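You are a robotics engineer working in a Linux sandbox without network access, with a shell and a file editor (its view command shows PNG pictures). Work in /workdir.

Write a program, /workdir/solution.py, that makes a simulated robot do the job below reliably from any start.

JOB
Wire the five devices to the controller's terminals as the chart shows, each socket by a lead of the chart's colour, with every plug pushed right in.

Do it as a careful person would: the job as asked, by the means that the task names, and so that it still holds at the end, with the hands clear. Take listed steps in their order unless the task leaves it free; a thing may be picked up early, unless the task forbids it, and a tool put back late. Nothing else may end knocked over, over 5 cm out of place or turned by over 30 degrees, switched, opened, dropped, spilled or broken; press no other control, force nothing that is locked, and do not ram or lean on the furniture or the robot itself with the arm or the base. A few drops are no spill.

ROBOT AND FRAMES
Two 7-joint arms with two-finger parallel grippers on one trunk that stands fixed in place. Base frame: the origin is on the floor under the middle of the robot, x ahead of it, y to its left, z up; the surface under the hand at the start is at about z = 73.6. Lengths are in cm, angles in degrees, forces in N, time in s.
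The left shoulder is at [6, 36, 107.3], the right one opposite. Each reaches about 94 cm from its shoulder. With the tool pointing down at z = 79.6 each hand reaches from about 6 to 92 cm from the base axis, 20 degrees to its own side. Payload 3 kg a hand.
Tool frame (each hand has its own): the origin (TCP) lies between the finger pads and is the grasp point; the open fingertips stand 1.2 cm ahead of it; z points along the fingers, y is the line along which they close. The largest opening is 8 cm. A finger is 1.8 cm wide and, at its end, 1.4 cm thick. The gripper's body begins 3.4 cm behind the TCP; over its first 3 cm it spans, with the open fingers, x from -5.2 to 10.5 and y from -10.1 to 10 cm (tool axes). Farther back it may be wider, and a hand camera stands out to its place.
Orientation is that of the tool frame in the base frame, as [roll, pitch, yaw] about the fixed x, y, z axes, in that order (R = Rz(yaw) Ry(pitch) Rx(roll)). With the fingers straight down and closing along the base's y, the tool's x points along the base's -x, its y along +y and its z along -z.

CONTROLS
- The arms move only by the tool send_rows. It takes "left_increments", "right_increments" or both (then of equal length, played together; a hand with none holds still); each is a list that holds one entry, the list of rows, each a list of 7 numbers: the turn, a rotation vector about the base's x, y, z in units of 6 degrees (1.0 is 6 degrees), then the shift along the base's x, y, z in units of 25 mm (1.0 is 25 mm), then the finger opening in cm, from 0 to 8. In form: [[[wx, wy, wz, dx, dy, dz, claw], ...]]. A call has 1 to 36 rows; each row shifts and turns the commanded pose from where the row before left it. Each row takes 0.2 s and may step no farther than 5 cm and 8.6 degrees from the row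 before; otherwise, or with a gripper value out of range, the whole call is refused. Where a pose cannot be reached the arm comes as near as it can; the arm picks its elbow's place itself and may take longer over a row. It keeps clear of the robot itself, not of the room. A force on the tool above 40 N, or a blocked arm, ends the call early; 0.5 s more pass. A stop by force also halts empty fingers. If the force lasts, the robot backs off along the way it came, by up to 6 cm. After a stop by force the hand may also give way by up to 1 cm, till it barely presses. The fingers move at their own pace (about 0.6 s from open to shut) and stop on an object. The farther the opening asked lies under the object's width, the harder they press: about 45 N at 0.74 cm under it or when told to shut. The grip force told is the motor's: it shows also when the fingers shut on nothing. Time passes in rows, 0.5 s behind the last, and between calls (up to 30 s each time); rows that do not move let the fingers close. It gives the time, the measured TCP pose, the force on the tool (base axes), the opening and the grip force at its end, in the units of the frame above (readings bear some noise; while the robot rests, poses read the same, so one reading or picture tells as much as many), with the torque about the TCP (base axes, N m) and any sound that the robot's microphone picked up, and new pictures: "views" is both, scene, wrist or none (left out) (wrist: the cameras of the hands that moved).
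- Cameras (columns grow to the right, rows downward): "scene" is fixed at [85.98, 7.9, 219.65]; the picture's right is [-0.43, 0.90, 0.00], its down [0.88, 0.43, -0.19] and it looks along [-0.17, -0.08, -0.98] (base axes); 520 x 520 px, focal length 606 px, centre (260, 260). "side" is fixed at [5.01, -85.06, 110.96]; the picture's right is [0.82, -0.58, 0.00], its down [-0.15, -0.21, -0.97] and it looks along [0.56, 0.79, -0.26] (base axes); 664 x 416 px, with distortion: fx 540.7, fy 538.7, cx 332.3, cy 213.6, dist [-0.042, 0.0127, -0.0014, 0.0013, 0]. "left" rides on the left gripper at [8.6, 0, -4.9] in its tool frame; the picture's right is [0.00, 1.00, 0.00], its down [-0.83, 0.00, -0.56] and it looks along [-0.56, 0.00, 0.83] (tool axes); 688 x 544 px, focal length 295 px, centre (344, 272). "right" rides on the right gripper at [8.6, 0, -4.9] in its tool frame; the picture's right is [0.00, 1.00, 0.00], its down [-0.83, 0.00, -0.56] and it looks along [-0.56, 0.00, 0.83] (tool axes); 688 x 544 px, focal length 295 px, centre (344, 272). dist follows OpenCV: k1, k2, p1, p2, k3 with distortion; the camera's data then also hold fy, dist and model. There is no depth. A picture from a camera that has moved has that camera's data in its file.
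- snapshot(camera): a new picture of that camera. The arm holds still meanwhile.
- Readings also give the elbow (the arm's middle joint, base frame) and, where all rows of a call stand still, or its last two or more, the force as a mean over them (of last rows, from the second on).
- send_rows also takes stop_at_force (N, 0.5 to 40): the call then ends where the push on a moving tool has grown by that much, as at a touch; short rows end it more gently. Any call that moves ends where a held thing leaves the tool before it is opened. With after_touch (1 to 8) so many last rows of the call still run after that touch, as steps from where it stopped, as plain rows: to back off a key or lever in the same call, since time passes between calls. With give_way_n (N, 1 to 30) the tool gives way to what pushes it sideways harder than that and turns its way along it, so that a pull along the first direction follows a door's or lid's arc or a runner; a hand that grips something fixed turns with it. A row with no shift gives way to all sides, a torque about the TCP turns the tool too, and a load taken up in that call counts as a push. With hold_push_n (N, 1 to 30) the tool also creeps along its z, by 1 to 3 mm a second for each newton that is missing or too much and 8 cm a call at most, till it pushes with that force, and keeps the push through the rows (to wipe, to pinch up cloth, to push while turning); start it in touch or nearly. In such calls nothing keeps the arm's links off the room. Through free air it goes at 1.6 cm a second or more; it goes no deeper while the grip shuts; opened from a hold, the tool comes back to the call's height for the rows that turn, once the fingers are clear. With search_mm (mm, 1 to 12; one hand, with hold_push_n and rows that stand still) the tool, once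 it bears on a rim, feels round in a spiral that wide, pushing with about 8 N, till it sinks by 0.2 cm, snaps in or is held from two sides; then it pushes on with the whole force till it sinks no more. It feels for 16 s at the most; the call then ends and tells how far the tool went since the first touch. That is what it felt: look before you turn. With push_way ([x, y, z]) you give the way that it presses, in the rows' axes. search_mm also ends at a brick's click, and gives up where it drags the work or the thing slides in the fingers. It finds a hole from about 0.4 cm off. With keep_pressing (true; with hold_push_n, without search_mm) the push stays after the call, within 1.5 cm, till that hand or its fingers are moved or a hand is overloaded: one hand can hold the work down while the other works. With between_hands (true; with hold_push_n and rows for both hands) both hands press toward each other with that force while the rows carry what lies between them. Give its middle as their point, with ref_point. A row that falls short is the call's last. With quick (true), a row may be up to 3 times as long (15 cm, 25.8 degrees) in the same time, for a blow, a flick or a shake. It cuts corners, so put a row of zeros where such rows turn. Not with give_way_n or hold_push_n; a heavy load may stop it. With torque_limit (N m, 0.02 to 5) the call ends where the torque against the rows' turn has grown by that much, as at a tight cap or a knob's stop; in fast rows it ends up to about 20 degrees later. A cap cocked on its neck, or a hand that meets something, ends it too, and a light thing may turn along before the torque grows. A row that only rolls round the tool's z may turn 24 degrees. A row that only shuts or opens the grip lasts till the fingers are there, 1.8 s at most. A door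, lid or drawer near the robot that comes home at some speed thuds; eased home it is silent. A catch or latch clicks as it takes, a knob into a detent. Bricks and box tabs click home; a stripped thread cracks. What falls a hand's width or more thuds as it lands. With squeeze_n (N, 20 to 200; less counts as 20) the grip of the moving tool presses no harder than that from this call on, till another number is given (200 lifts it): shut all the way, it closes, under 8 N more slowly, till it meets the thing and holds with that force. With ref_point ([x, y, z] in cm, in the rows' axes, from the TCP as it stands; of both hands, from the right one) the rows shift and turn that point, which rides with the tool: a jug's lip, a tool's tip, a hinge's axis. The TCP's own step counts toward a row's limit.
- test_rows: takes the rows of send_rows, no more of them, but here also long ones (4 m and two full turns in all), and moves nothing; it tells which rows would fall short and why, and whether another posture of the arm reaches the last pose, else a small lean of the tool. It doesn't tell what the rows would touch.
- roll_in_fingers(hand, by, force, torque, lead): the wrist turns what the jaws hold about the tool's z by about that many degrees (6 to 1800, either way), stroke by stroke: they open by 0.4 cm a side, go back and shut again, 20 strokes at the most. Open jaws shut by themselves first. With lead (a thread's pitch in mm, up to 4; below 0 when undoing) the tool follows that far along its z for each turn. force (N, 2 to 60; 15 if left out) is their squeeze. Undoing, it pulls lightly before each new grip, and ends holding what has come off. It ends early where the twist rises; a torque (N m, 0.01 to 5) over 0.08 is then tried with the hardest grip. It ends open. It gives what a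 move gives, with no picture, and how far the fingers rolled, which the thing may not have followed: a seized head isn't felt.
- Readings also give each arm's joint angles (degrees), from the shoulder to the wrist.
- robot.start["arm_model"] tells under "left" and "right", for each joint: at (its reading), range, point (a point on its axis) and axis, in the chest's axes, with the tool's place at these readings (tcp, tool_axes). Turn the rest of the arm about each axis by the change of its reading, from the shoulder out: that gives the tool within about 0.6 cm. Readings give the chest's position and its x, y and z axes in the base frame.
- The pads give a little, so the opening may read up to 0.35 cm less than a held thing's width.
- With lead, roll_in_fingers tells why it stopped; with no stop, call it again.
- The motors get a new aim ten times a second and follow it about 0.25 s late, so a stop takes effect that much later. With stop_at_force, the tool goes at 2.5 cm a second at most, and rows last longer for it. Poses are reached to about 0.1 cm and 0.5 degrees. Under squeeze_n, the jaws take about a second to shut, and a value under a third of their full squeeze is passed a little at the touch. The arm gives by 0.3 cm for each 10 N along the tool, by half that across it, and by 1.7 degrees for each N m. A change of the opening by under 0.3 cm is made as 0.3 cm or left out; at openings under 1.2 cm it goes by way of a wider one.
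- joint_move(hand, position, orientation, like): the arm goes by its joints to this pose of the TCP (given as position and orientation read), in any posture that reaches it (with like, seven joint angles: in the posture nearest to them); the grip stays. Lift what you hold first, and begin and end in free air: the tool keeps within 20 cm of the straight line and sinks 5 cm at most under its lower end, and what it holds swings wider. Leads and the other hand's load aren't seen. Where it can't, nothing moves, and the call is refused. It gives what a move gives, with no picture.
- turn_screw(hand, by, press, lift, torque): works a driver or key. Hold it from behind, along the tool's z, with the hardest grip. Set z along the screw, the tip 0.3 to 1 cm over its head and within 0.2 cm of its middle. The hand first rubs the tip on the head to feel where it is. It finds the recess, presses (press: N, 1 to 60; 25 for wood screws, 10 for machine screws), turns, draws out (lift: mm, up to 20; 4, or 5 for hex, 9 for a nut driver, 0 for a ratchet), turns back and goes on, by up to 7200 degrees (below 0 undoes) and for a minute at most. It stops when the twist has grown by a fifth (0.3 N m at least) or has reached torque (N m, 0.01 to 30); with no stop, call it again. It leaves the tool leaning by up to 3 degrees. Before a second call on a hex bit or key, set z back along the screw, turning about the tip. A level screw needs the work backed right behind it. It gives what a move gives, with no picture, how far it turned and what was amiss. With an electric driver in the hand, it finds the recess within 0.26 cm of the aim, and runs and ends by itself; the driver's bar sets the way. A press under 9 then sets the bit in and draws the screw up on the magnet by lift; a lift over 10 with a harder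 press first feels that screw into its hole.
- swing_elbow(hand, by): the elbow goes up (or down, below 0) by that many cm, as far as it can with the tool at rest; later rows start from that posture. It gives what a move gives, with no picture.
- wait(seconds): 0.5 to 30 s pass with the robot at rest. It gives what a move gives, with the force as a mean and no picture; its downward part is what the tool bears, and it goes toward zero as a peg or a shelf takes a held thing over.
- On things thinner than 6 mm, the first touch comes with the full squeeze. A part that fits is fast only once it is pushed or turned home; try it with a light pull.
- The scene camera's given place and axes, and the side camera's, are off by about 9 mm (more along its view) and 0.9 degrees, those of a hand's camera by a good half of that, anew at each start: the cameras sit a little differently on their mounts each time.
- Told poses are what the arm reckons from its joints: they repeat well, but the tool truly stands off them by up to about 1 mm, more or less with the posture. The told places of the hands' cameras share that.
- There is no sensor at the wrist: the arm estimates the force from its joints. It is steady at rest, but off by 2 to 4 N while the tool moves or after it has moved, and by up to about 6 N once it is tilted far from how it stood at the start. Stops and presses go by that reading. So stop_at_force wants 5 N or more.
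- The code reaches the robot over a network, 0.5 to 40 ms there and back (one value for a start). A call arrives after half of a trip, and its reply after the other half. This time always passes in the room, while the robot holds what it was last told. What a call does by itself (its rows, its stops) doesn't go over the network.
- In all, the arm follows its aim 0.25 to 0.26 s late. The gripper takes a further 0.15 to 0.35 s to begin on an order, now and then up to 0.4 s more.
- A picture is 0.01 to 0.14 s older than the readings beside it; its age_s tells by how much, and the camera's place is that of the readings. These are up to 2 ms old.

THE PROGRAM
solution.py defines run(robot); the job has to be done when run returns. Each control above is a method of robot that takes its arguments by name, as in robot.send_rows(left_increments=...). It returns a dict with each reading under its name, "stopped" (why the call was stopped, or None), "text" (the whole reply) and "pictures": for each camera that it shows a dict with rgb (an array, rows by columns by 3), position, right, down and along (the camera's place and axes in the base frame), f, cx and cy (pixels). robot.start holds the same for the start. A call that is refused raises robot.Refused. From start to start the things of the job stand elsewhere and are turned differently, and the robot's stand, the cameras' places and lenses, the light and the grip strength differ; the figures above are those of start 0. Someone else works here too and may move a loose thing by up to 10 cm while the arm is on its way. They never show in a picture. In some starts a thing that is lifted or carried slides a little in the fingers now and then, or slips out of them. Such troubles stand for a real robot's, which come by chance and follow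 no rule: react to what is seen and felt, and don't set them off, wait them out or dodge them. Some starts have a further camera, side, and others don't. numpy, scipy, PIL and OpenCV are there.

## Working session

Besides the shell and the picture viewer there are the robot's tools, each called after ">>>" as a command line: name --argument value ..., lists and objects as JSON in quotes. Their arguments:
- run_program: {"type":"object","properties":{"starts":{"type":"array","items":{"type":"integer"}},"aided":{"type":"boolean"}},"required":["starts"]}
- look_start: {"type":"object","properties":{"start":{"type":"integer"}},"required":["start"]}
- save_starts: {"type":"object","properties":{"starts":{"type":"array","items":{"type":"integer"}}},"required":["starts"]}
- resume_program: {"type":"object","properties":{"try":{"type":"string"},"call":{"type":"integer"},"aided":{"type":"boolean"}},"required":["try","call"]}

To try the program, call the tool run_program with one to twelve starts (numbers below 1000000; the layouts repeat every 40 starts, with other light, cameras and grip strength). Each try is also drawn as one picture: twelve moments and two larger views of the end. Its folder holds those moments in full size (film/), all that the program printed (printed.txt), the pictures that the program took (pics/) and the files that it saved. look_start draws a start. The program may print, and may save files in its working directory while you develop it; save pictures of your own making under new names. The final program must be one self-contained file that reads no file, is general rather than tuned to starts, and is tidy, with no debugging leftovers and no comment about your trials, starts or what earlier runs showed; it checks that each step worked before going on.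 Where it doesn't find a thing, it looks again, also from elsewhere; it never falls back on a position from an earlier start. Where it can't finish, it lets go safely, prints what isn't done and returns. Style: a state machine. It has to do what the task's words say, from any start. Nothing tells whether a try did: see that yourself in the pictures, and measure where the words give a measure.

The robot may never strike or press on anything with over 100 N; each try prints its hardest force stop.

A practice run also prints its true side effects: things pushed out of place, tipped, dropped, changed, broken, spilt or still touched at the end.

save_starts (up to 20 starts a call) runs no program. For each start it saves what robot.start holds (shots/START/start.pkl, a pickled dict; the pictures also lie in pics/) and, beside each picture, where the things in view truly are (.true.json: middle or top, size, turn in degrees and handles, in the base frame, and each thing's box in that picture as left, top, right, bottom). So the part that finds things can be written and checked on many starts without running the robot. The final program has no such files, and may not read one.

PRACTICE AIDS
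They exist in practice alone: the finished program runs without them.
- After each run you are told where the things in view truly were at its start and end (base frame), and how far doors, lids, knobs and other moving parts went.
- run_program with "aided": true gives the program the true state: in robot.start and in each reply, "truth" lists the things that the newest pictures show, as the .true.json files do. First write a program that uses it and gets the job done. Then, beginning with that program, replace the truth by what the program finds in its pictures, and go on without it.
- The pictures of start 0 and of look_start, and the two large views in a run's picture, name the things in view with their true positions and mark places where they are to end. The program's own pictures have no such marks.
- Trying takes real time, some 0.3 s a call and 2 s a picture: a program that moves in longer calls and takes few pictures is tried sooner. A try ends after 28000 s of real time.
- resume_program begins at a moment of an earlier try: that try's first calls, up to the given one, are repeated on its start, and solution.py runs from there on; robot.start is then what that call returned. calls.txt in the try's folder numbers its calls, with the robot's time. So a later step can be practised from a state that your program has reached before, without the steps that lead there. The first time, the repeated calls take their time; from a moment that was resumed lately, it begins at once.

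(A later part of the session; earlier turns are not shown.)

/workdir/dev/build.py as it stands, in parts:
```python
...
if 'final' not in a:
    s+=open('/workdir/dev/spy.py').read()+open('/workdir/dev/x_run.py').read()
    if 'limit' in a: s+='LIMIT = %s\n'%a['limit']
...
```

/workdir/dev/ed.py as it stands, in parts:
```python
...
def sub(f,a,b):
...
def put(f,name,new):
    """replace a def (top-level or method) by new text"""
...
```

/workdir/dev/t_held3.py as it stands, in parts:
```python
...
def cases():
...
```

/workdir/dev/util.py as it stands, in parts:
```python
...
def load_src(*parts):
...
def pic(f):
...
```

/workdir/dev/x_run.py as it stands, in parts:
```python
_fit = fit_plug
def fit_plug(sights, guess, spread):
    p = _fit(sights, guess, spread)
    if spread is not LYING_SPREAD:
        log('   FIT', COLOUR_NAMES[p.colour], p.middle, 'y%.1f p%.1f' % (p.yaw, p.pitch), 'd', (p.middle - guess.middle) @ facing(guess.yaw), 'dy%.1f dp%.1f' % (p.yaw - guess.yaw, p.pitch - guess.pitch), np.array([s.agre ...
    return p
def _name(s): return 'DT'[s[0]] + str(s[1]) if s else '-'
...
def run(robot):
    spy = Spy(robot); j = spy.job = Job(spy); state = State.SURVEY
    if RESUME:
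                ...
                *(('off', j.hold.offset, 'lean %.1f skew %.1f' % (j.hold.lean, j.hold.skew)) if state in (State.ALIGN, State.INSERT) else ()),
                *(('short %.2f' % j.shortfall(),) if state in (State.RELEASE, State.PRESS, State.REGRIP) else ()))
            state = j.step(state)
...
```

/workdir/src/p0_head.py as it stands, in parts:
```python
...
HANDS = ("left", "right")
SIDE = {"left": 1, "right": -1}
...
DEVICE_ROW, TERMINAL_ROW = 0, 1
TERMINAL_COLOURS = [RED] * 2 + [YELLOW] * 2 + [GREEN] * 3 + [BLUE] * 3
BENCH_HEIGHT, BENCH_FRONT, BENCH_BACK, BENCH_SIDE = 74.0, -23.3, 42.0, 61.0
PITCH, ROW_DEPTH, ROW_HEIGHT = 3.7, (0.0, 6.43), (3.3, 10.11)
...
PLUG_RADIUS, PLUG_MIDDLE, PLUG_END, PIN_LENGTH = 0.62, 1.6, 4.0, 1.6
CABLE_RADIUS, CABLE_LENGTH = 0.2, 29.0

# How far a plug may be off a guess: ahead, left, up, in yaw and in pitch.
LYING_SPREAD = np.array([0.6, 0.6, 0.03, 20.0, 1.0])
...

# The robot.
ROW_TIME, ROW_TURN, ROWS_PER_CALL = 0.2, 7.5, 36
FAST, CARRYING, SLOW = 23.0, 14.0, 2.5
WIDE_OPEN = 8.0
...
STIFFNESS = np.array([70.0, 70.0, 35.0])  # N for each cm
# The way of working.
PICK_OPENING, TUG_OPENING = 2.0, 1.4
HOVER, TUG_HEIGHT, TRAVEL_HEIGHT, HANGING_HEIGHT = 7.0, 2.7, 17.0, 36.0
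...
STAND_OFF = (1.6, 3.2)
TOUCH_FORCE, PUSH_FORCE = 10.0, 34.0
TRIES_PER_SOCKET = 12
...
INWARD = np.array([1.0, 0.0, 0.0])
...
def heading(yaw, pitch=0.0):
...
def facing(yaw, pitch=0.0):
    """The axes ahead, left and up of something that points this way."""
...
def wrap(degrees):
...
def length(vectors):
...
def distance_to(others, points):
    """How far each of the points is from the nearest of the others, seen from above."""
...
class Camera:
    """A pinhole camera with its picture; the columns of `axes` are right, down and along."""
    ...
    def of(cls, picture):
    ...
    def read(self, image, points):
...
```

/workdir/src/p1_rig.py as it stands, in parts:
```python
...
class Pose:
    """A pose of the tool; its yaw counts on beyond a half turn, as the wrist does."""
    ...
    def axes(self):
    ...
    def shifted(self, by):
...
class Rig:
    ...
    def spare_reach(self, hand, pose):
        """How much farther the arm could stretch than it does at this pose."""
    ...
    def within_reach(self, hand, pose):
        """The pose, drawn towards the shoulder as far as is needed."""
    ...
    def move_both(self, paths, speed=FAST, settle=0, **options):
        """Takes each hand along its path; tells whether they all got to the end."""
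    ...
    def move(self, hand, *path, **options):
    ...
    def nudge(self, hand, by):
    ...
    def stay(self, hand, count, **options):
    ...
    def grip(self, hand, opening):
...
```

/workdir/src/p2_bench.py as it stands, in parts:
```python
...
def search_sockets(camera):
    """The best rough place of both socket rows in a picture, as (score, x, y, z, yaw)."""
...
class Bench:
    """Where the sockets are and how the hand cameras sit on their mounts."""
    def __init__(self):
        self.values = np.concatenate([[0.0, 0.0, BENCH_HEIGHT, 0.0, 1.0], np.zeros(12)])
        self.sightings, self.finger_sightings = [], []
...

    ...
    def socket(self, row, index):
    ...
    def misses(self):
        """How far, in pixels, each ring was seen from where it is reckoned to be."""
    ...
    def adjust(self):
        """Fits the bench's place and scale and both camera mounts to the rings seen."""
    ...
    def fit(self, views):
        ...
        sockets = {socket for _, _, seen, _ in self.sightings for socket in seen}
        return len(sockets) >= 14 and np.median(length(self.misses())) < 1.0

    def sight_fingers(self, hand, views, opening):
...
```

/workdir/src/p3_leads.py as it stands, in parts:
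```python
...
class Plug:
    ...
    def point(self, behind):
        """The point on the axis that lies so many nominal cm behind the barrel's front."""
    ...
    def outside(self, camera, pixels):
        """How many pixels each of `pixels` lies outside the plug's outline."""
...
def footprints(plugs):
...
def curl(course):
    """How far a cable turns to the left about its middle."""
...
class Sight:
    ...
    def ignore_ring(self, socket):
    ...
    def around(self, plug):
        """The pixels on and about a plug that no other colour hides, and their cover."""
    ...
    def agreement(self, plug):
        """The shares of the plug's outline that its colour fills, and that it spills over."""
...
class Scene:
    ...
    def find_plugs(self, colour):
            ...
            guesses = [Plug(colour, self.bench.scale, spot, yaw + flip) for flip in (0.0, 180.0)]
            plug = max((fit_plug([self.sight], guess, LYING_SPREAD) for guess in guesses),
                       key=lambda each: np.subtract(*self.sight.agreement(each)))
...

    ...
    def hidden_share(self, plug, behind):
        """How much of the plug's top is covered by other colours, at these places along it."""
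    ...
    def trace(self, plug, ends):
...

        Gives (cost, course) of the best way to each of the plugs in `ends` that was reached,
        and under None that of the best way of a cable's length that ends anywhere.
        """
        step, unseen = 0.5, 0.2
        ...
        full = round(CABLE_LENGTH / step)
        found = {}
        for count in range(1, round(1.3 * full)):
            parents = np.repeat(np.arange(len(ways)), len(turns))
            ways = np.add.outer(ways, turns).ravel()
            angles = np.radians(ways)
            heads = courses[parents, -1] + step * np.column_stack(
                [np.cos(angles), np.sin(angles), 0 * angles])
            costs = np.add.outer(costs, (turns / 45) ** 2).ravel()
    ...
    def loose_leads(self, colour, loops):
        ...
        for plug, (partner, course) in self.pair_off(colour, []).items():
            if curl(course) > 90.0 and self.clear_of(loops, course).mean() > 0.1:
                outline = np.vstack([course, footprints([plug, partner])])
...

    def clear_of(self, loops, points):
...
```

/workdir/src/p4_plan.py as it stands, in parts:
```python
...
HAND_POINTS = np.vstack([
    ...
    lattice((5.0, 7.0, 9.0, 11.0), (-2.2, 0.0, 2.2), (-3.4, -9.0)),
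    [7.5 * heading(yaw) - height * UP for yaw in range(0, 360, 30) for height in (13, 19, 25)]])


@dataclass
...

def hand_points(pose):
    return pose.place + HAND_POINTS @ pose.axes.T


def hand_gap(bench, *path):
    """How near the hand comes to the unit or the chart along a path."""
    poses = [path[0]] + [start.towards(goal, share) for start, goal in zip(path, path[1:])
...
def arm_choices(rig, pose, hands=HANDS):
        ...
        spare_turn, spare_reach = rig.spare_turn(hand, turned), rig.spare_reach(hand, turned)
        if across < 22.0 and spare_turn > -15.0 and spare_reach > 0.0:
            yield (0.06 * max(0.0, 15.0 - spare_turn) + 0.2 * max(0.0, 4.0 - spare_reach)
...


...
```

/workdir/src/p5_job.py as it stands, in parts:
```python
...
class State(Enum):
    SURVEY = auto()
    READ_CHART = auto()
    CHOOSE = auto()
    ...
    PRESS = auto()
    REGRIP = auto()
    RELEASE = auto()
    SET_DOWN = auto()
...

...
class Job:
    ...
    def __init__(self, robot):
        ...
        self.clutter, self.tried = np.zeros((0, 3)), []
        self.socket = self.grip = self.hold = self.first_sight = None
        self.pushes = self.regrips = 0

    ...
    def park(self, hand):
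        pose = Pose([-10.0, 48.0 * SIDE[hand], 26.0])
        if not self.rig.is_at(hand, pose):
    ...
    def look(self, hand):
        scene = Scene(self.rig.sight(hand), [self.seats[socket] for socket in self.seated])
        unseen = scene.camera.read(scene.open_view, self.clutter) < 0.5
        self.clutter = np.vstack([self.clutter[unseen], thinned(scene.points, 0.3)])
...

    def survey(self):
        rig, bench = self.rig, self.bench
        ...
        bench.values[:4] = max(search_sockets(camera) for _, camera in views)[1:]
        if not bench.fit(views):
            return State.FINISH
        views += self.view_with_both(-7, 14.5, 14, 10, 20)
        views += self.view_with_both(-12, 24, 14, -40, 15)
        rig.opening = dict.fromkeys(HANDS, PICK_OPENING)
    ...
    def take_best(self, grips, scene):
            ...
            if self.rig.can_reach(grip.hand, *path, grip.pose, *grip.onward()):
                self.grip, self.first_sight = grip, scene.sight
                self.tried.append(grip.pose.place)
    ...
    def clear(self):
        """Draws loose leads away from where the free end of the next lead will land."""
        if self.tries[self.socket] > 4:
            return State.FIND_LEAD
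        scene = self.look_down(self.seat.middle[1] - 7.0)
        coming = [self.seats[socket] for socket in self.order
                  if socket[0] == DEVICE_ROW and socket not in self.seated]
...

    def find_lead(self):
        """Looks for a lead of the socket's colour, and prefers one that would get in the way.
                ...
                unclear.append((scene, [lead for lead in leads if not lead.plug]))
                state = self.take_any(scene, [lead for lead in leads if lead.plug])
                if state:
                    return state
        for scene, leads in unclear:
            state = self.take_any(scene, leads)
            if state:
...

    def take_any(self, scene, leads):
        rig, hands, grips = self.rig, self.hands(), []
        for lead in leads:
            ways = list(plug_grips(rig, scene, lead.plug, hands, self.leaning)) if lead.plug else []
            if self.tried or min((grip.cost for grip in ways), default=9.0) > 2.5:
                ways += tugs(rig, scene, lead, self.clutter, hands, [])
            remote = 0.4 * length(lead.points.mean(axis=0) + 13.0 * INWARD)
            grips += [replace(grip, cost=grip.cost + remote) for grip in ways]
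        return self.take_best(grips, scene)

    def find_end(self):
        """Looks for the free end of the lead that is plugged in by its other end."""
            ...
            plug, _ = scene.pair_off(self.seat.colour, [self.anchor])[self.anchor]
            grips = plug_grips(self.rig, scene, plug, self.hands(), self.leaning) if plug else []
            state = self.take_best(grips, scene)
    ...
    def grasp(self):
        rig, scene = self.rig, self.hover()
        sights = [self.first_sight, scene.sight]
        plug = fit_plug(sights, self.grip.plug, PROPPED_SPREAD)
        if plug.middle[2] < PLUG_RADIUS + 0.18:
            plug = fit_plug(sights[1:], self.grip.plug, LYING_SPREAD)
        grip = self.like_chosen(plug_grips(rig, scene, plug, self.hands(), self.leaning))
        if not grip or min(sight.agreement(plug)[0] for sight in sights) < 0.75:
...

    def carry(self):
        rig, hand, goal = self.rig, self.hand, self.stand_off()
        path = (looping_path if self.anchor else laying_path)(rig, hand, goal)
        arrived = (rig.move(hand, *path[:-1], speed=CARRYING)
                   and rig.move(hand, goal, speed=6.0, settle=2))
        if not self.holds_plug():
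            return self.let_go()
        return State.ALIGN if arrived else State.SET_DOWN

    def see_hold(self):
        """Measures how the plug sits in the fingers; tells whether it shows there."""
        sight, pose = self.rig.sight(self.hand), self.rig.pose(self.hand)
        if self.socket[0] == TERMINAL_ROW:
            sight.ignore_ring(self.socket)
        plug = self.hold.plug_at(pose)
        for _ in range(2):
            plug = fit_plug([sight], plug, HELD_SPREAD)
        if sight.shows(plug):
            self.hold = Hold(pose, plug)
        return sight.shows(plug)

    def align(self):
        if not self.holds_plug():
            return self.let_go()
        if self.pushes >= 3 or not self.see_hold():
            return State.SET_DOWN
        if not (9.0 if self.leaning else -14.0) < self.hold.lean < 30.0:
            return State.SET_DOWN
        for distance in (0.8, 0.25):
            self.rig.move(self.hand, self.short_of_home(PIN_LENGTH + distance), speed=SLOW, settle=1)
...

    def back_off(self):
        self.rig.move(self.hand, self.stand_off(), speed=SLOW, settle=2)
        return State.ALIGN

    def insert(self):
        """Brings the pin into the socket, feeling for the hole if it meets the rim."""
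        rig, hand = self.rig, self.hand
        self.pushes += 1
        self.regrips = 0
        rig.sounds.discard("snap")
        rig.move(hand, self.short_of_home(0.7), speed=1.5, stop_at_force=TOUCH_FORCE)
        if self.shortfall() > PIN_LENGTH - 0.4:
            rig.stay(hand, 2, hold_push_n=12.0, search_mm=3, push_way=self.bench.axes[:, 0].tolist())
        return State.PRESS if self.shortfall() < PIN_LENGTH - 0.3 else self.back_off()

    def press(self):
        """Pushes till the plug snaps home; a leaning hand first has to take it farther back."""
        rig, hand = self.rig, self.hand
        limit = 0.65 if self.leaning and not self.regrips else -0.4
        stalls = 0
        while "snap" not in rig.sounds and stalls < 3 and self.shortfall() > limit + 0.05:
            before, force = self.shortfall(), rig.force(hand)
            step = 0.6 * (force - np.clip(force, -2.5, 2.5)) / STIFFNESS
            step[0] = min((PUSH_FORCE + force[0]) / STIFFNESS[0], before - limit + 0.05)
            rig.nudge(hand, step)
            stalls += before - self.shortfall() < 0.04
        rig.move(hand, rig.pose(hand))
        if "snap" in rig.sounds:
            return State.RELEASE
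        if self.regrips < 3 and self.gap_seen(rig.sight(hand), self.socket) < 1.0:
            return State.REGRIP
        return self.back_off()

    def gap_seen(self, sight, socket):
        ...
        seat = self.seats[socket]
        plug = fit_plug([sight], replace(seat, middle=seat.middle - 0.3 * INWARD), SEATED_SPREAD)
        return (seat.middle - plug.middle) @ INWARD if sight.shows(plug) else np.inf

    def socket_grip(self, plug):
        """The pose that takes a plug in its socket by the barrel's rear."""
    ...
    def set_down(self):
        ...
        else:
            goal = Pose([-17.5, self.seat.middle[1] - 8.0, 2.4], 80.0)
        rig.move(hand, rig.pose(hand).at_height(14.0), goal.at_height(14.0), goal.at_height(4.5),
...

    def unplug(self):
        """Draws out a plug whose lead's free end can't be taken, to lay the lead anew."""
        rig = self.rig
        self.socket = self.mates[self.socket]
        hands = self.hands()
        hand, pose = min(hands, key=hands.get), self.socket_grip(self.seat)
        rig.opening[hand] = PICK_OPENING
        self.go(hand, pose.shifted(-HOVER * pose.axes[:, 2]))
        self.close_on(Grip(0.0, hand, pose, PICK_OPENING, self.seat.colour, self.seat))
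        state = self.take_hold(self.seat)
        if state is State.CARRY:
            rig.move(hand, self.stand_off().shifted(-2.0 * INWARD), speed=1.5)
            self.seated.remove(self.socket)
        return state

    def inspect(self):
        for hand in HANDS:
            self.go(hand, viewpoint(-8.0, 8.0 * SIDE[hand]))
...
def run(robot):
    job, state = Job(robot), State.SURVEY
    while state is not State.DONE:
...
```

View /workdir/tmp/m.png

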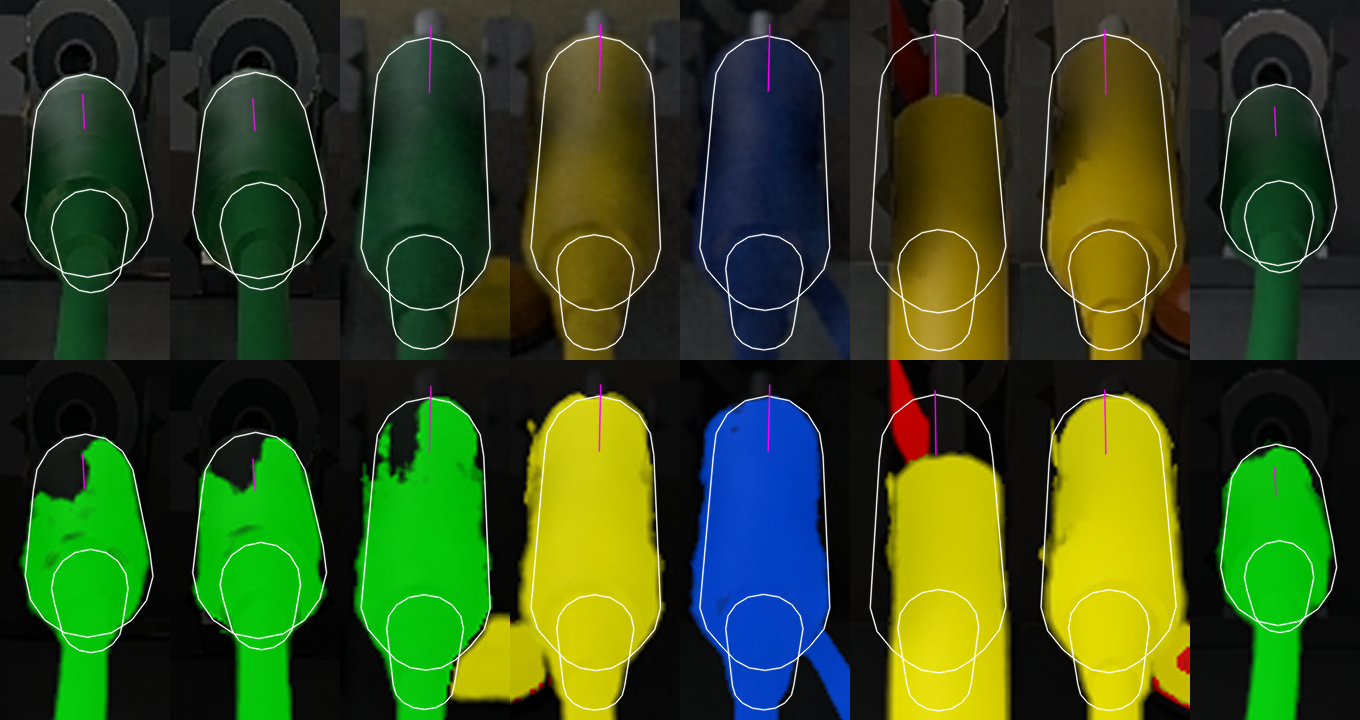

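```bash
cd /workdir && cat > tmp/e2.py <<'E'
import sys; sys.path.insert(0,'dev')
from ed import *
H,R,B,L,P,J=['src/p%s.py'%n for n in ('0_head','1_rig','2_bench','3_leads','4_plan','5_job')]
s=open(H).read(); a=s.index('# How far a plug may be off'); b=s.index('# The robot.')
open(H,'w').write(s[:a]+'''# How far a plug may be off a guess: ahead, left, up, in yaw, in pitch, and its outline in pixels.
LYING_SPREAD = np.array([0.6, 0.6, 0.03, 20.0, 1.0, 0.0])
PROPPED_SPREAD = np.array([0.6, 0.6, 0.15, 20.0, 4.0, 0.0])
HELD_SPREAD = np.array([0.05, 0.2, 0.0, 0.0, 0.3, 0.7])
SLIPPED_SPREAD = np.array([0.3, 0.2, 0.015, 0.0, 10.0, 0.7])
SEATED_SPREAD = np.array([0.5, 0.05, 0.0, 1.0, 0.0, 0.3])

'''+s[b:])
sub(H,'TOUCH_FORCE, PUSH_FORCE = 10.0, 34.0','ENTERED, NECK_GRIP = 0.65, 4.3  # the gap left when the pin first holds; where to push from\nTOUCH_FORCE, ENTERING_FORCE, PUSH_FORCE = 10.0, 20.0, 34.0\nRELAY_COST = 2.0')
sub(H,'PICK_OPENING, TUG_OPENING = 2.0, 1.4','PICK_OPENING, TUG_OPENING, NECK_OPENING = 2.0, 1.4, 0.55')
put(L,'moved','''    def moved(self, change, pivot):
        """The plug shifted ahead, left and up, and turned about a point so far behind its front."""
        yaw, pitch = self.yaw + change[3], self.pitch + change[4]
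        arm = facing(yaw, pitch) @ (change[:3] + self.scale * (pivot - PLUG_MIDDLE) * INWARD)
        return replace(self, middle=self.point(pivot) + arm, yaw=yaw, pitch=pitch)
''')
put(L,'fit_plug','''def fit_plug(sights, guess, spread, pivot=PLUG_MIDDLE):
    """The plug within `spread` of the guess that fits the pictures best, and its misfit."""
    plug, change = guess, np.zeros(6)
    for softness in (2.0, 0.6) if spread[3] else (3.0, 1.5, 0.7, 0.7):
        patches = [(sight.camera, *sight.around(plug)) for sight in sights]

        def errors(values):
            moved, growth = guess.moved(values * spread, pivot), values[5] * spread[5]
            return np.concatenate([values] + [
                expit((growth - moved.outside(camera, pixels)) / softness) - own
                for camera, pixels, own in patches])

        fit = least_squares(errors, change, ftol=1e-3, max_nfev=15)
        change = fit.x
        plug = guess.moved(change * spread, pivot)
    return plug, fit.cost
''')
sub(L,'fit_plug([self.sight], guess, LYING_SPREAD) for','fit_plug([self.sight], guess, LYING_SPREAD)[0] for')
sub(L,'''        and under None that of the best way of a cable's length that ends anywhere.
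''','''        and under None that of the best way of a cable's length that ends anywhere. Plugs
        that lie side by side are taken to be joined, at a high cost, even if that can't be seen.
''')
sub(L,'''        found = {}
        for count''','''        found = {}
        for end, place, other in goals:
            if length(place - start) < 12.0 and abs(wrap(other - way)) < 60.0:
                bend = (start + place + 0.47 * CABLE_LENGTH * (heading(way) + heading(other))) / 2
                found[end] = 12.0, np.vstack([np.linspace(start, bend, full // 2, endpoint=False),
                                              np.linspace(bend, place, full // 2)])
        for count''')
sub(L,'if curl(course) > 90.0 and self.clear_of(loops, course).mean() > 0.1:','if curl(course) > 90.0 and (partner or self.clear_of(loops, course).mean() > 0.1):')

sub(B,'self.values = np.concatenate([[0.0, 0.0, BENCH_HEIGHT, 0.0, 1.0], np.zeros(12)])','self.values = np.concatenate([[BENCH_AHEAD, 0.0, BENCH_HEIGHT, 0.0, 1.0], np.zeros(12)])')
sub(H,'BENCH_HEIGHT, BENCH_FRONT, BENCH_BACK, BENCH_SIDE = 74.0, -23.3, 42.0, 61.0','BENCH_AHEAD, BENCH_HEIGHT = 58.0, 74.0  # where the first look is aimed\nBENCH_FRONT, BENCH_BACK, BENCH_SIDE = -23.3, 42.0, 61.0')
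sub(B,'''        return len(sockets) >= 14 and np.median(length(self.misses())) < 1.0
''','''        return len(sockets) >= min(16, 8 * len(views)) and self.is_consistent()

    def is_consistent(self):
        return np.percentile(length(self.misses()), 90) < 1.0

    def locate(self, views):
        """Finds the unit in each view by itself; tells whether all show it at the same place."""
        found = []
        for hand, told in views:
            alone = Bench()
            alone.values[:4] = search_sockets(told)[1:]
            if alone.fit([(hand, told)]):
                found.append(alone)
        if found:
            self.values = max(found, key=lambda each: len(each.misses())).values
            self.sightings = [each.sightings[0] for each in found]
            self.adjust()
        return len(found) == len(views) and self.is_consistent()
''')

sub(P,'''for height in (13, 19, 25)]])
''','''for height in (13, 19, 25)]])
FOREARM_RING = np.array([16.0 * heading(yaw) for yaw in range(0, 360, 15)])
''')
put(P,'hand_points','''def hand_points(pose):
    """Points on the hand, and where the forearm's end may be on the robot's side of it."""
    ring = FOREARM_RING @ pose.axes.T
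    return pose.place + np.vstack([HAND_POINTS @ pose.axes.T,
                                   ring[ring[:, 0] < 0] - 15.0 * pose.axes[:, 2]])
''')
put(P,'plug_grips','''def plug_grips(rig, scene, plug, holds):
    """The ways to take a plug by its barrel; `holds` gives the cost of each (hand, lean)."""
    others = footprints(other for other in scene.plugs
                        if length((other.middle - plug.middle)[:2]) > 0.7)
    cables = scene.cables[distance_to(plug.point(np.arange(0.0, 5.0, 0.3)), scene.cables) > 0.85]
    for (hand, lean), skew in itertools.product(holds, (0, -10, 10, -20, 20)):
        places = (2.2, 2.0) if lean > 10 else (1.75, 1.4, 2.1)
        for behind in places:
            centre, yaw, opening = plug.point(behind), plug.yaw + skew, PICK_OPENING + 0.03 * abs(skew)
            to_plugs, to_cables = (finger_gap(each, centre, yaw, opening) for each in (others, cables))
            if to_plugs < 0.1 or scene.hidden_share(plug, behind + np.linspace(-1, 1, 9)) > 0.05:
                continue
            cost = (holds[hand, lean] + abs(behind - places[0]) + 0.05 * abs(skew)
                    + 2 * max(0.0, 0.5 - to_plugs) + 1.5 * max(0.0, 0.4 - to_cables) + 1.5 * (to_cables < 0))
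            opening += np.clip(min(to_plugs, to_cables) - 0.4, 0.0, 0.8)
            tilt = np.clip(plug.pitch + lean, -15.0, 16.0)
            pose = grip_pose(centre, yaw, tilt, 0.03 if to_cables > 0 else 0.3)
            for more, _, turned in arm_choices(rig, pose, [hand]):
                yield Grip(cost + more, hand, turned, opening, plug.colour, plug)
''')
sub(P,'across < 22.0','across < 27.0')

sub(J,'    SURVEY = auto()\n','    LOCATE = auto()\n    SURVEY = auto()\n')
sub(J,'    REGRIP = auto()\n','    PUSH_FROM_BEHIND = auto()\n')
sub(J,'Job(robot), State.SURVEY','Job(robot), State.LOCATE')
sub('dev/x_run.py','state = State.SURVEY','state = State.LOCATE')
sub('dev/x_run.py','State.REGRIP','State.PUSH_FROM_BEHIND')
sub('dev/x_run.py','''def fit_plug(sights, guess, spread):
    p = _fit(sights, guess, spread)''','''def fit_plug(sights, guess, spread, *a):
    p, c = _fit(sights, guess, spread, *a)''')
sub('dev/x_run.py',''').ravel())
    return p''',''').ravel(), 'c%.0f' % c)
    return p, c''')
sub(J,'''self.first_sight = None
        self.pushes = self.regrips = 0''','''self.scene = None
        self.pushes = self.inspections = 0
        self.first_views = iter(((-18, 17, 20, -15, 15), (-19, 19, 22, -25, 12), (-22, 16, 26, 0, 12),
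                                 (-16, 22, 19, -35, 15), (-12, 17, 22, -5, 15), (-20, 17, 20, -20, 15)))''')
sub(J,'48.0 * SIDE[hand]','52.0 * SIDE[hand]')
s=open(J).read(); a=s.index('    def survey(self):'); b=s.index('        views += self.view_with_both(-12, 24')
open(J,'w').write(s[:a]+'''    def locate(self):
        """Looks at the bench from one place after another, till both hands' cameras show the unit."""
        self.rig.opening = dict.fromkeys(HANDS, WIDE_OPEN)
        self.rig.move_both({hand: [Pose([-18.0, 17.0 * SIDE[hand], 32.0], 0.0, 10.0)] for hand in HANDS})
        found = any(self.bench.locate(self.view_with_both(*pose)) for pose in self.first_views)
        return State.SURVEY if found else State.FINISH

    def survey(self):
        """Measures the sockets' places and the cameras' mounts from close by."""
        rig, bench = self.rig, self.bench
        views = [(hand, told) for hand, told, _, _ in bench.sightings]
        views += self.view_with_both(-7, 14.5, 14, 10, 20)
'''+s[b:])
sub(J,'''        if not bench.fit(views):
            return State.FINISH''','''        if not bench.fit(views) or len(bench.sightings) < len(views) - 2:
            return State.LOCATE''')
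put(J,'hands','''    def holds(self):
        """The cost of holding a plug for the socket by each (hand, lean).

        A leaning hand reaches farther; one that can't reach the socket passes the lead on.
        """
        costs = {}
        for hand, lean in itertools.product(HANDS, [15] if self.leaning else [0, 10, 15]):
            spare = self.rig.spare_reach(hand, grip_pose(self.seat.middle, 0.0, lean))
            costs[hand, lean] = (0.08 * lean + 0.1 * max(0.0, 10.0 - spare)
                                 + 0.5 * max(0.0, 3.0 - spare) + 100.0 * (spare < 0.5))
        least = min(costs.values())
        return {hold: RELAY_COST if cost > least + 50.0 else math.tanh(cost - least) * 1.4
                for hold, cost in costs.items()}

    def hands(self):
        """The hands that reach the socket."""
        return {hand for (hand, _), cost in self.holds().items() if cost < RELAY_COST}
''')
sub(J,'self.grip, self.first_sight = grip, scene.sight','self.grip, self.scene = grip, scene')
sub(J,'''        if self.tries[self.socket] > 4:
            return State.FIND_LEAD
        scene = self.look_down(self.seat.middle[1] - 7.0)
''','''        self.scene = scene = self.look_down(self.seat.middle[1] - 7.0)
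        if self.tries[self.socket] > 4:
            return State.FIND_LEAD
''')
put(J,'find_lead','''    def scenes(self):
        """The view of the socket's surroundings, and then new ones of the rest of the bench."""
        yield self.scene
        for hand in HANDS if self.seat.middle[1] > 0 else HANDS[::-1]:
            for pose in (viewpoint(-9.0, 24.0 * SIDE[hand]), Pose([6.0, 32.0 * SIDE[hand], 30.0])):
                self.go(hand, self.rig.within_reach(hand, pose))
                yield self.look(hand)

    def find_lead(self):
        """Looks for a lead of the socket's colour; one that shows only in part is the last choice."""
        unclear = []
        for scene in self.scenes():
            leads = self.loose_leads(scene, self.seat.colour)
            unclear += [(scene, lead) for lead in leads if not lead.partner]
            state = self.take_any(scene, [lead for lead in leads if lead.partner])
            if state:
                return state
        for scene, lead in sorted(unclear, key=lambda each: (not each[1].plug, -len(each[1].points))):
            state = self.take_any(scene, [lead])
            if state:
                return state
        self.tries[self.socket] += 4
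        return State.CHOOSE
''')
put(J,'take_any','''    def take_any(self, scene, leads):
        """Takes the plug of one of the leads, or tugs it free; a lead in the way goes first."""
        rig, grips = self.rig, []
        for lead in leads:
            ways = list(plug_grips(rig, scene, lead.plug, self.holds())) if lead.plug else []
            if self.tried or min((grip.cost for grip in ways), default=9.0) > 2.5:
                ways += tugs(rig, scene, lead, self.clutter, self.hands(), [])
            remote = 0.4 * length(lead.points.mean(axis=0) + 13.0 * INWARD)
            grips += [replace(grip, cost=grip.cost + remote) for grip in ways]
        return self.take_best(grips, scene)
''')
sub(J,'plug_grips(self.rig, scene, plug, self.hands(), self.leaning)','plug_grips(self.rig, scene, plug, self.holds())')
sub(J,'''        sights = [self.first_sight, scene.sight]
        plug = fit_plug(sights, self.grip.plug, PROPPED_SPREAD)''','''        sights = [self.scene.sight, scene.sight]
        plug, _ = fit_plug(sights, self.grip.plug, PROPPED_SPREAD)''')
sub(J,'plug = fit_plug(sights[1:]','plug, _ = fit_plug(sights[1:]')
sub(J,'plug_grips(rig, scene, plug, self.hands(), self.leaning)','plug_grips(rig, scene, plug, self.holds())')
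put(J,'carry','''    def carry(self):
        rig, hand = self.rig, self.hand
        goal = rig.within_reach(hand, self.stand_off())
        path = (looping_path if self.anchor else laying_path)(rig, hand, goal)
        arrived = (rig.move(hand, *path[:-1], speed=CARRYING) and hand in self.hands()
                   and rig.move(hand, goal, speed=6.0, settle=2))
        if not self.holds_plug():
            return self.let_go()
        return State.ALIGN if arrived else State.SET_DOWN
''')
put(J,'see_hold','''    def see_hold(self):
        """Measures how the plug sits in the fingers; tells whether it sits well enough."""
        sight, pose = self.rig.sight(self.hand), self.rig.pose(self.hand)
        if self.socket[0] == TERMINAL_ROW:
            sight.ignore_ring(self.socket)
        guess, pivot = self.hold.plug_at(pose), PLUG_MIDDLE - self.hold.offset[0]
        plug, misfit = fit_plug([sight], guess, HELD_SPREAD, pivot)
        slipped, slipped_misfit = fit_plug([sight], guess, SLIPPED_SPREAD, pivot)
        if slipped_misfit < 0.6 * misfit:
            plug = slipped
        self.hold = Hold(pose, plug)
        least_lean, most_behind = (9.0, -0.15) if self.leaning else (-10.0, 0.6)
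        return (sight.agreement(plug)[0] > 0.75 and least_lean < self.hold.lean < 27.0
                and self.hold.offset[0] < most_behind)
''')
sub(J,'''        if not (9.0 if self.leaning else -14.0) < self.hold.lean < 30.0:
            return State.SET_DOWN
''','')
put(J,'back_off','''    def back_off(self):
        for distance, speed in ((0.0, SLOW), (2.0, 6.0), (0.0, 6.0)):
            self.rig.move(self.hand, self.stand_off().shifted(-distance * INWARD), speed=speed, settle=1)
        return State.ALIGN

    def push(self, most, gap):
        """Pushes with so much force at the most, giving way sideways, till the plug snaps home,
        stalls or has only this gap left. Tells whether the socket guided it all the way.
        """
        rig, hand = self.rig, self.hand
        line, stalls, guided = rig.pose(hand).place[1:], 0, True
        while guided and "snap" not in rig.sounds and stalls < 3 and self.shortfall() > gap + 0.05:
            before, force = self.shortfall(), rig.force(hand)
            step = 0.6 * (force - np.clip(force, -2.5, 2.5)) / STIFFNESS
            step[0] = min((most + force[0]) / STIFFNESS[0], before - gap + 0.05)
            rig.nudge(hand, step)
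            stalls += before - self.shortfall() < 0.04
            guided = length(rig.pose(hand).place[1:] - line) < 0.35
        rig.move(hand, rig.pose(hand))
        return guided
''')
put(J,'insert','''    def insert(self):
        """Brings the pin into the socket, feeling for the hole if it meets the rim."""
        rig, hand = self.rig, self.hand
        self.pushes += 1
        rig.sounds.discard("snap")
        rig.move(hand, self.short_of_home(ENTERED), speed=1.0, stop_at_force=TOUCH_FORCE)
        if self.shortfall() > ENTERED + 0.4:
            rig.stay(hand, 2, hold_push_n=12.0, search_mm=4, push_way=self.bench.axes[:, 0].tolist())
            if not rig.reply["stopped"] and "snap" not in rig.sounds:
                return self.back_off()
        if self.push(ENTERING_FORCE, ENTERED) and self.shortfall() < ENTERED + 0.3:
            return State.PRESS
        return State.RELEASE if "snap" in rig.sounds else self.back_off()
''')
put(J,'press','''    def press(self):
        """Pushes the plug home by the grip that the hand has, if there is room for that."""
        if not self.leaning:
            self.push(PUSH_FORCE, -0.05)
        return State.RELEASE if "snap" in self.rig.sounds else State.PUSH_FROM_BEHIND

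    def push_from_behind(self):
        """Shuts the fingers loosely round the plug's neck and pushes on the barrel's rear."""
        rig, hand = self.rig, self.hand
        plug = replace(self.seat, middle=self.seat.middle - max(ENTERED, self.shortfall()) * INWARD)
        pose = grip_pose(plug.point(NECK_GRIP), 0.0, np.clip(self.hold.lean, 0.0, 10.0))
        rig.grip(hand, PICK_OPENING)
        rig.move(hand, pose.shifted([0.0, -self.hold.offset[1], 0.0]), speed=SLOW, settle=1)
        rig.grip(hand, NECK_OPENING)
        self.hold = Hold(rig.pose(hand), plug)
        self.push(PUSH_FORCE, -0.9)
        return State.RELEASE if "snap" in rig.sounds else State.UNPLUG
''')
put(J,'regrip','')
put(J,'socket_grip','')
sub(J,'plug = fit_plug([sight], replace(seat, middle=seat.middle - 0.3 * INWARD), SEATED_SPREAD)','plug, _ = fit_plug([sight], seat, SEATED_SPREAD)')
sub(J,'goal = Pose([-17.5, self.seat.middle[1] - 8.0, 2.4], 80.0)','goal = Pose([-12.0, self.seat.middle[1] - 9.0, 2.4], -55.0)')
sub(J,'''                return state
        return State.UNPLUG''','''                return state
        self.socket = self.mates[self.socket]
        return State.UNPLUG''')
put(J,'unplug','''    def unplug(self):
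        """Draws the plug out of the socket, to lay its lead and plug it in anew."""
        rig, holds = self.rig, self.holds()
        if rig.opening[self.hand] < PICK_OPENING:
            self.let_go()
        hand, lean = min(holds, key=holds.get)
        pose = grip_pose(self.seat.point(2.8 if self.leaning else 2.0), 0.0, lean + 5.0 * self.leaning)
        rig.opening[hand] = PICK_OPENING
        self.go(hand, pose.shifted(-HOVER * pose.axes[:, 2]))
        self.close_on(Grip(0.0, hand, pose, PICK_OPENING, self.seat.colour, self.seat))
        self.seated.discard(self.socket)
        state = self.take_hold(self.seat)
        if state is State.CARRY:
            rig.move(hand, self.stand_off().shifted(-2.0 * INWARD), speed=1.5)
            rig.sounds.discard("pop")
        return state
''')
sub(J,'''            self.rig.sight(hand)
        return State.FINISH''','''            sight = self.rig.sight(hand)
        return State.FINISH''')
E
python3 tmp/e2.py && python3 dev/build.py && cat > tmp/t6.py <<'E'
import sys; sys.path.insert(0,'dev')
from t_held3 import *
for d,s,pose,g in cases():
    pv=1.6-d['off'][0]; (p,c),(q,e)=[S.fit_plug([s],g,sp,pv) for sp in (S.HELD_SPREAD,S.SLIPPED_SPREAD)]
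    if e<.8*c or abs(q.pitch-g.pitch)>2.5: print(d['name'],'%.2f'%(e/c),p.middle-g.middle,'%.1f'%(p.pitch-g.pitch),q.middle-g.middle,'%.1f'%(q.pitch-g.pitch))
E
python3 tmp/t6.py; cat > tmp/t2.py <<'E'
import sys; sys.path.insert(0,'dev')
from replay import *
S=load_src(); np.set_printoptions(precision=2,suppress=True,linewidth=200)
for d in sorted(glob.glob('runs/008*')+glob.glob('runs/013*')):
    V=[(h,S.Camera.of(pic(sorted(glob.glob(f'{d}/pics/*_{h}.png'))[1]))) for h in S.HANDS]
    b=S.Bench(); print(d,b.locate(V),b.values[:5],[len(s[2]) for s in b.sightings])
E
python3 tmp/t2.py
```

```text
13.0:183 0.92 [-0.07  0.01 -0.  ] -0.5 [-0.    0.01 -0.05] -4.8
13.0:256 0.96 [-0.04  0.03 -0.  ] -0.3 [-0.05  0.03 -0.  ] -2.8
13.0:460 1.06 [-0.07  0.08  0.  ] 0.3 [-0.14  0.08  0.01] 2.6
13.3:91 0.50 [-0.01  0.03  0.  ] 0.8 [-0.1   0.02  0.  ] 6.0
13.3:346 0.80 [0.19 0.03 0.  ] 0.3 [0.2  0.03 0.01] 0.7
13.13:118 0.11 [-0.88 -0.09 -0.01] 0.7 [-1.03 -0.09 -0.27] 15.3
13.13:158 0.37 [ 0.   -0.13  0.  ] 1.0 [-0.07 -0.13  0.  ] 4.7
13.13:178 1.24 [-0.1  -0.08  0.  ] 0.4 [-0.2  -0.08 -0.  ] 3.7
13.13:204 0.89 [ 0.06 -0.12  0.01] 0.5 [-0.17 -0.13  0.02] 3.4
13.13:349 0.63 [-0.02 -0.11 -0.01] -0.7 [ 0.15 -0.11 -0.04] -3.5
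13.13:376 0.18 [-0.28 -0.13 -0.  ] -1.4 [-0.64 -0.11 -0.03] -9.4
13.13:420 0.42 [-0.01 -0.13 -0.01] -0.9 [ 0.18 -0.14 -0.04] -3.3
13.13:469 0.76 [-0.15 -0.1   0.  ] -0.2 [-0.15 -0.1  -0.  ] -0.8
13.13:718 0.47 [-0.03 -0.09  0.  ] 0.9 [-0.1  -0.09  0.  ] 4.4
13.13:869 0.78 [-0.08  0.02 -0.  ] -0.3 [-0.1   0.02 -0.01] -1.1
13.13:898 0.79 [-0.15 -0.    0.  ] -0.2 [-0.17  0.    0.  ] -0.4
13.13:980 0.56 [ 0.14 -0.01  0.01] 0.6 [ 0.13 -0.01  0.02] 2.6
13.13:1008 0.28 [-0.06  0.04 -0.02] -1.2 [ 0.25  0.04 -0.14] -5.9
13.13:1042 0.38 [-0.27  0.02 -0.  ] -0.5 [-0.93  0.02 -0.03] 3.7
13.13:1074 0.65 [-0.05 -0.02 -0.01] -0.9 [ 0.35 -0.04 -0.15] -6.5
13.13:1108 0.27 [-0.06  0.01 -0.01] -1.0 [ 0.05  0.01 -0.05] -5.3
13.13:1146 0.43 [-0.06  0.02 -0.02] -1.0 [ 0.15  0.02 -0.09] -4.2
13.13:1188 0.45 [-0.1   0.05 -0.01] -0.8 [ 0.04  0.05 -0.04] -4.9
13.13:1231 0.29 [ 0.04  0.01 -0.01] -0.8 [ 0.28  0.01 -0.06] -4.8
13.13:1283 1.36 [-0.02  0.05  0.  ] 0.7 [-0.17  0.05  0.02] 4.4
13.13:1310 0.74 [-0.1   0.02  0.  ] 0.3 [-0.16  0.02  0.  ] 2.5
runs/008_start10 True [ 59.69 -14.68  74.76 -13.73   0.99] [16, 18]
runs/008_start17 True [54.86  0.66 73.72 12.63  0.98] [16, 17]
runs/008_start20 True [59.76 24.01 73.89 13.85  1.  ] [19, 13]
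runs/008_start23 True [ 63.48 -16.    73.32 -11.09   1.01] [17, 18]
runs/008_start3 True [60.55  7.89 73.95  4.97  1.02] [18, 16]
runs/008_start40 True [63.96 -7.18 74.19 -2.48  1.02] [16, 17]
runs/008_start6 True [53.56 -7.8  73.21  9.91  0.96] [16, 20]
runs/008_start8 True [ 55.91 -15.92  72.88  -8.72   0.96] [17, 20]
runs/013_start0 True [63.34 -7.5  74.15 -2.83  1.01] [15, 18]
runs/013_start13 True [72.06  7.69 74.75  5.55  0.98] [19, 16]
runs/013_start3 True [60.54  7.89 73.94  4.97  1.02] [18, 16]
runs/013_start8 True [ 55.93 -15.91  72.86  -8.71   0.96] [17, 20]
```

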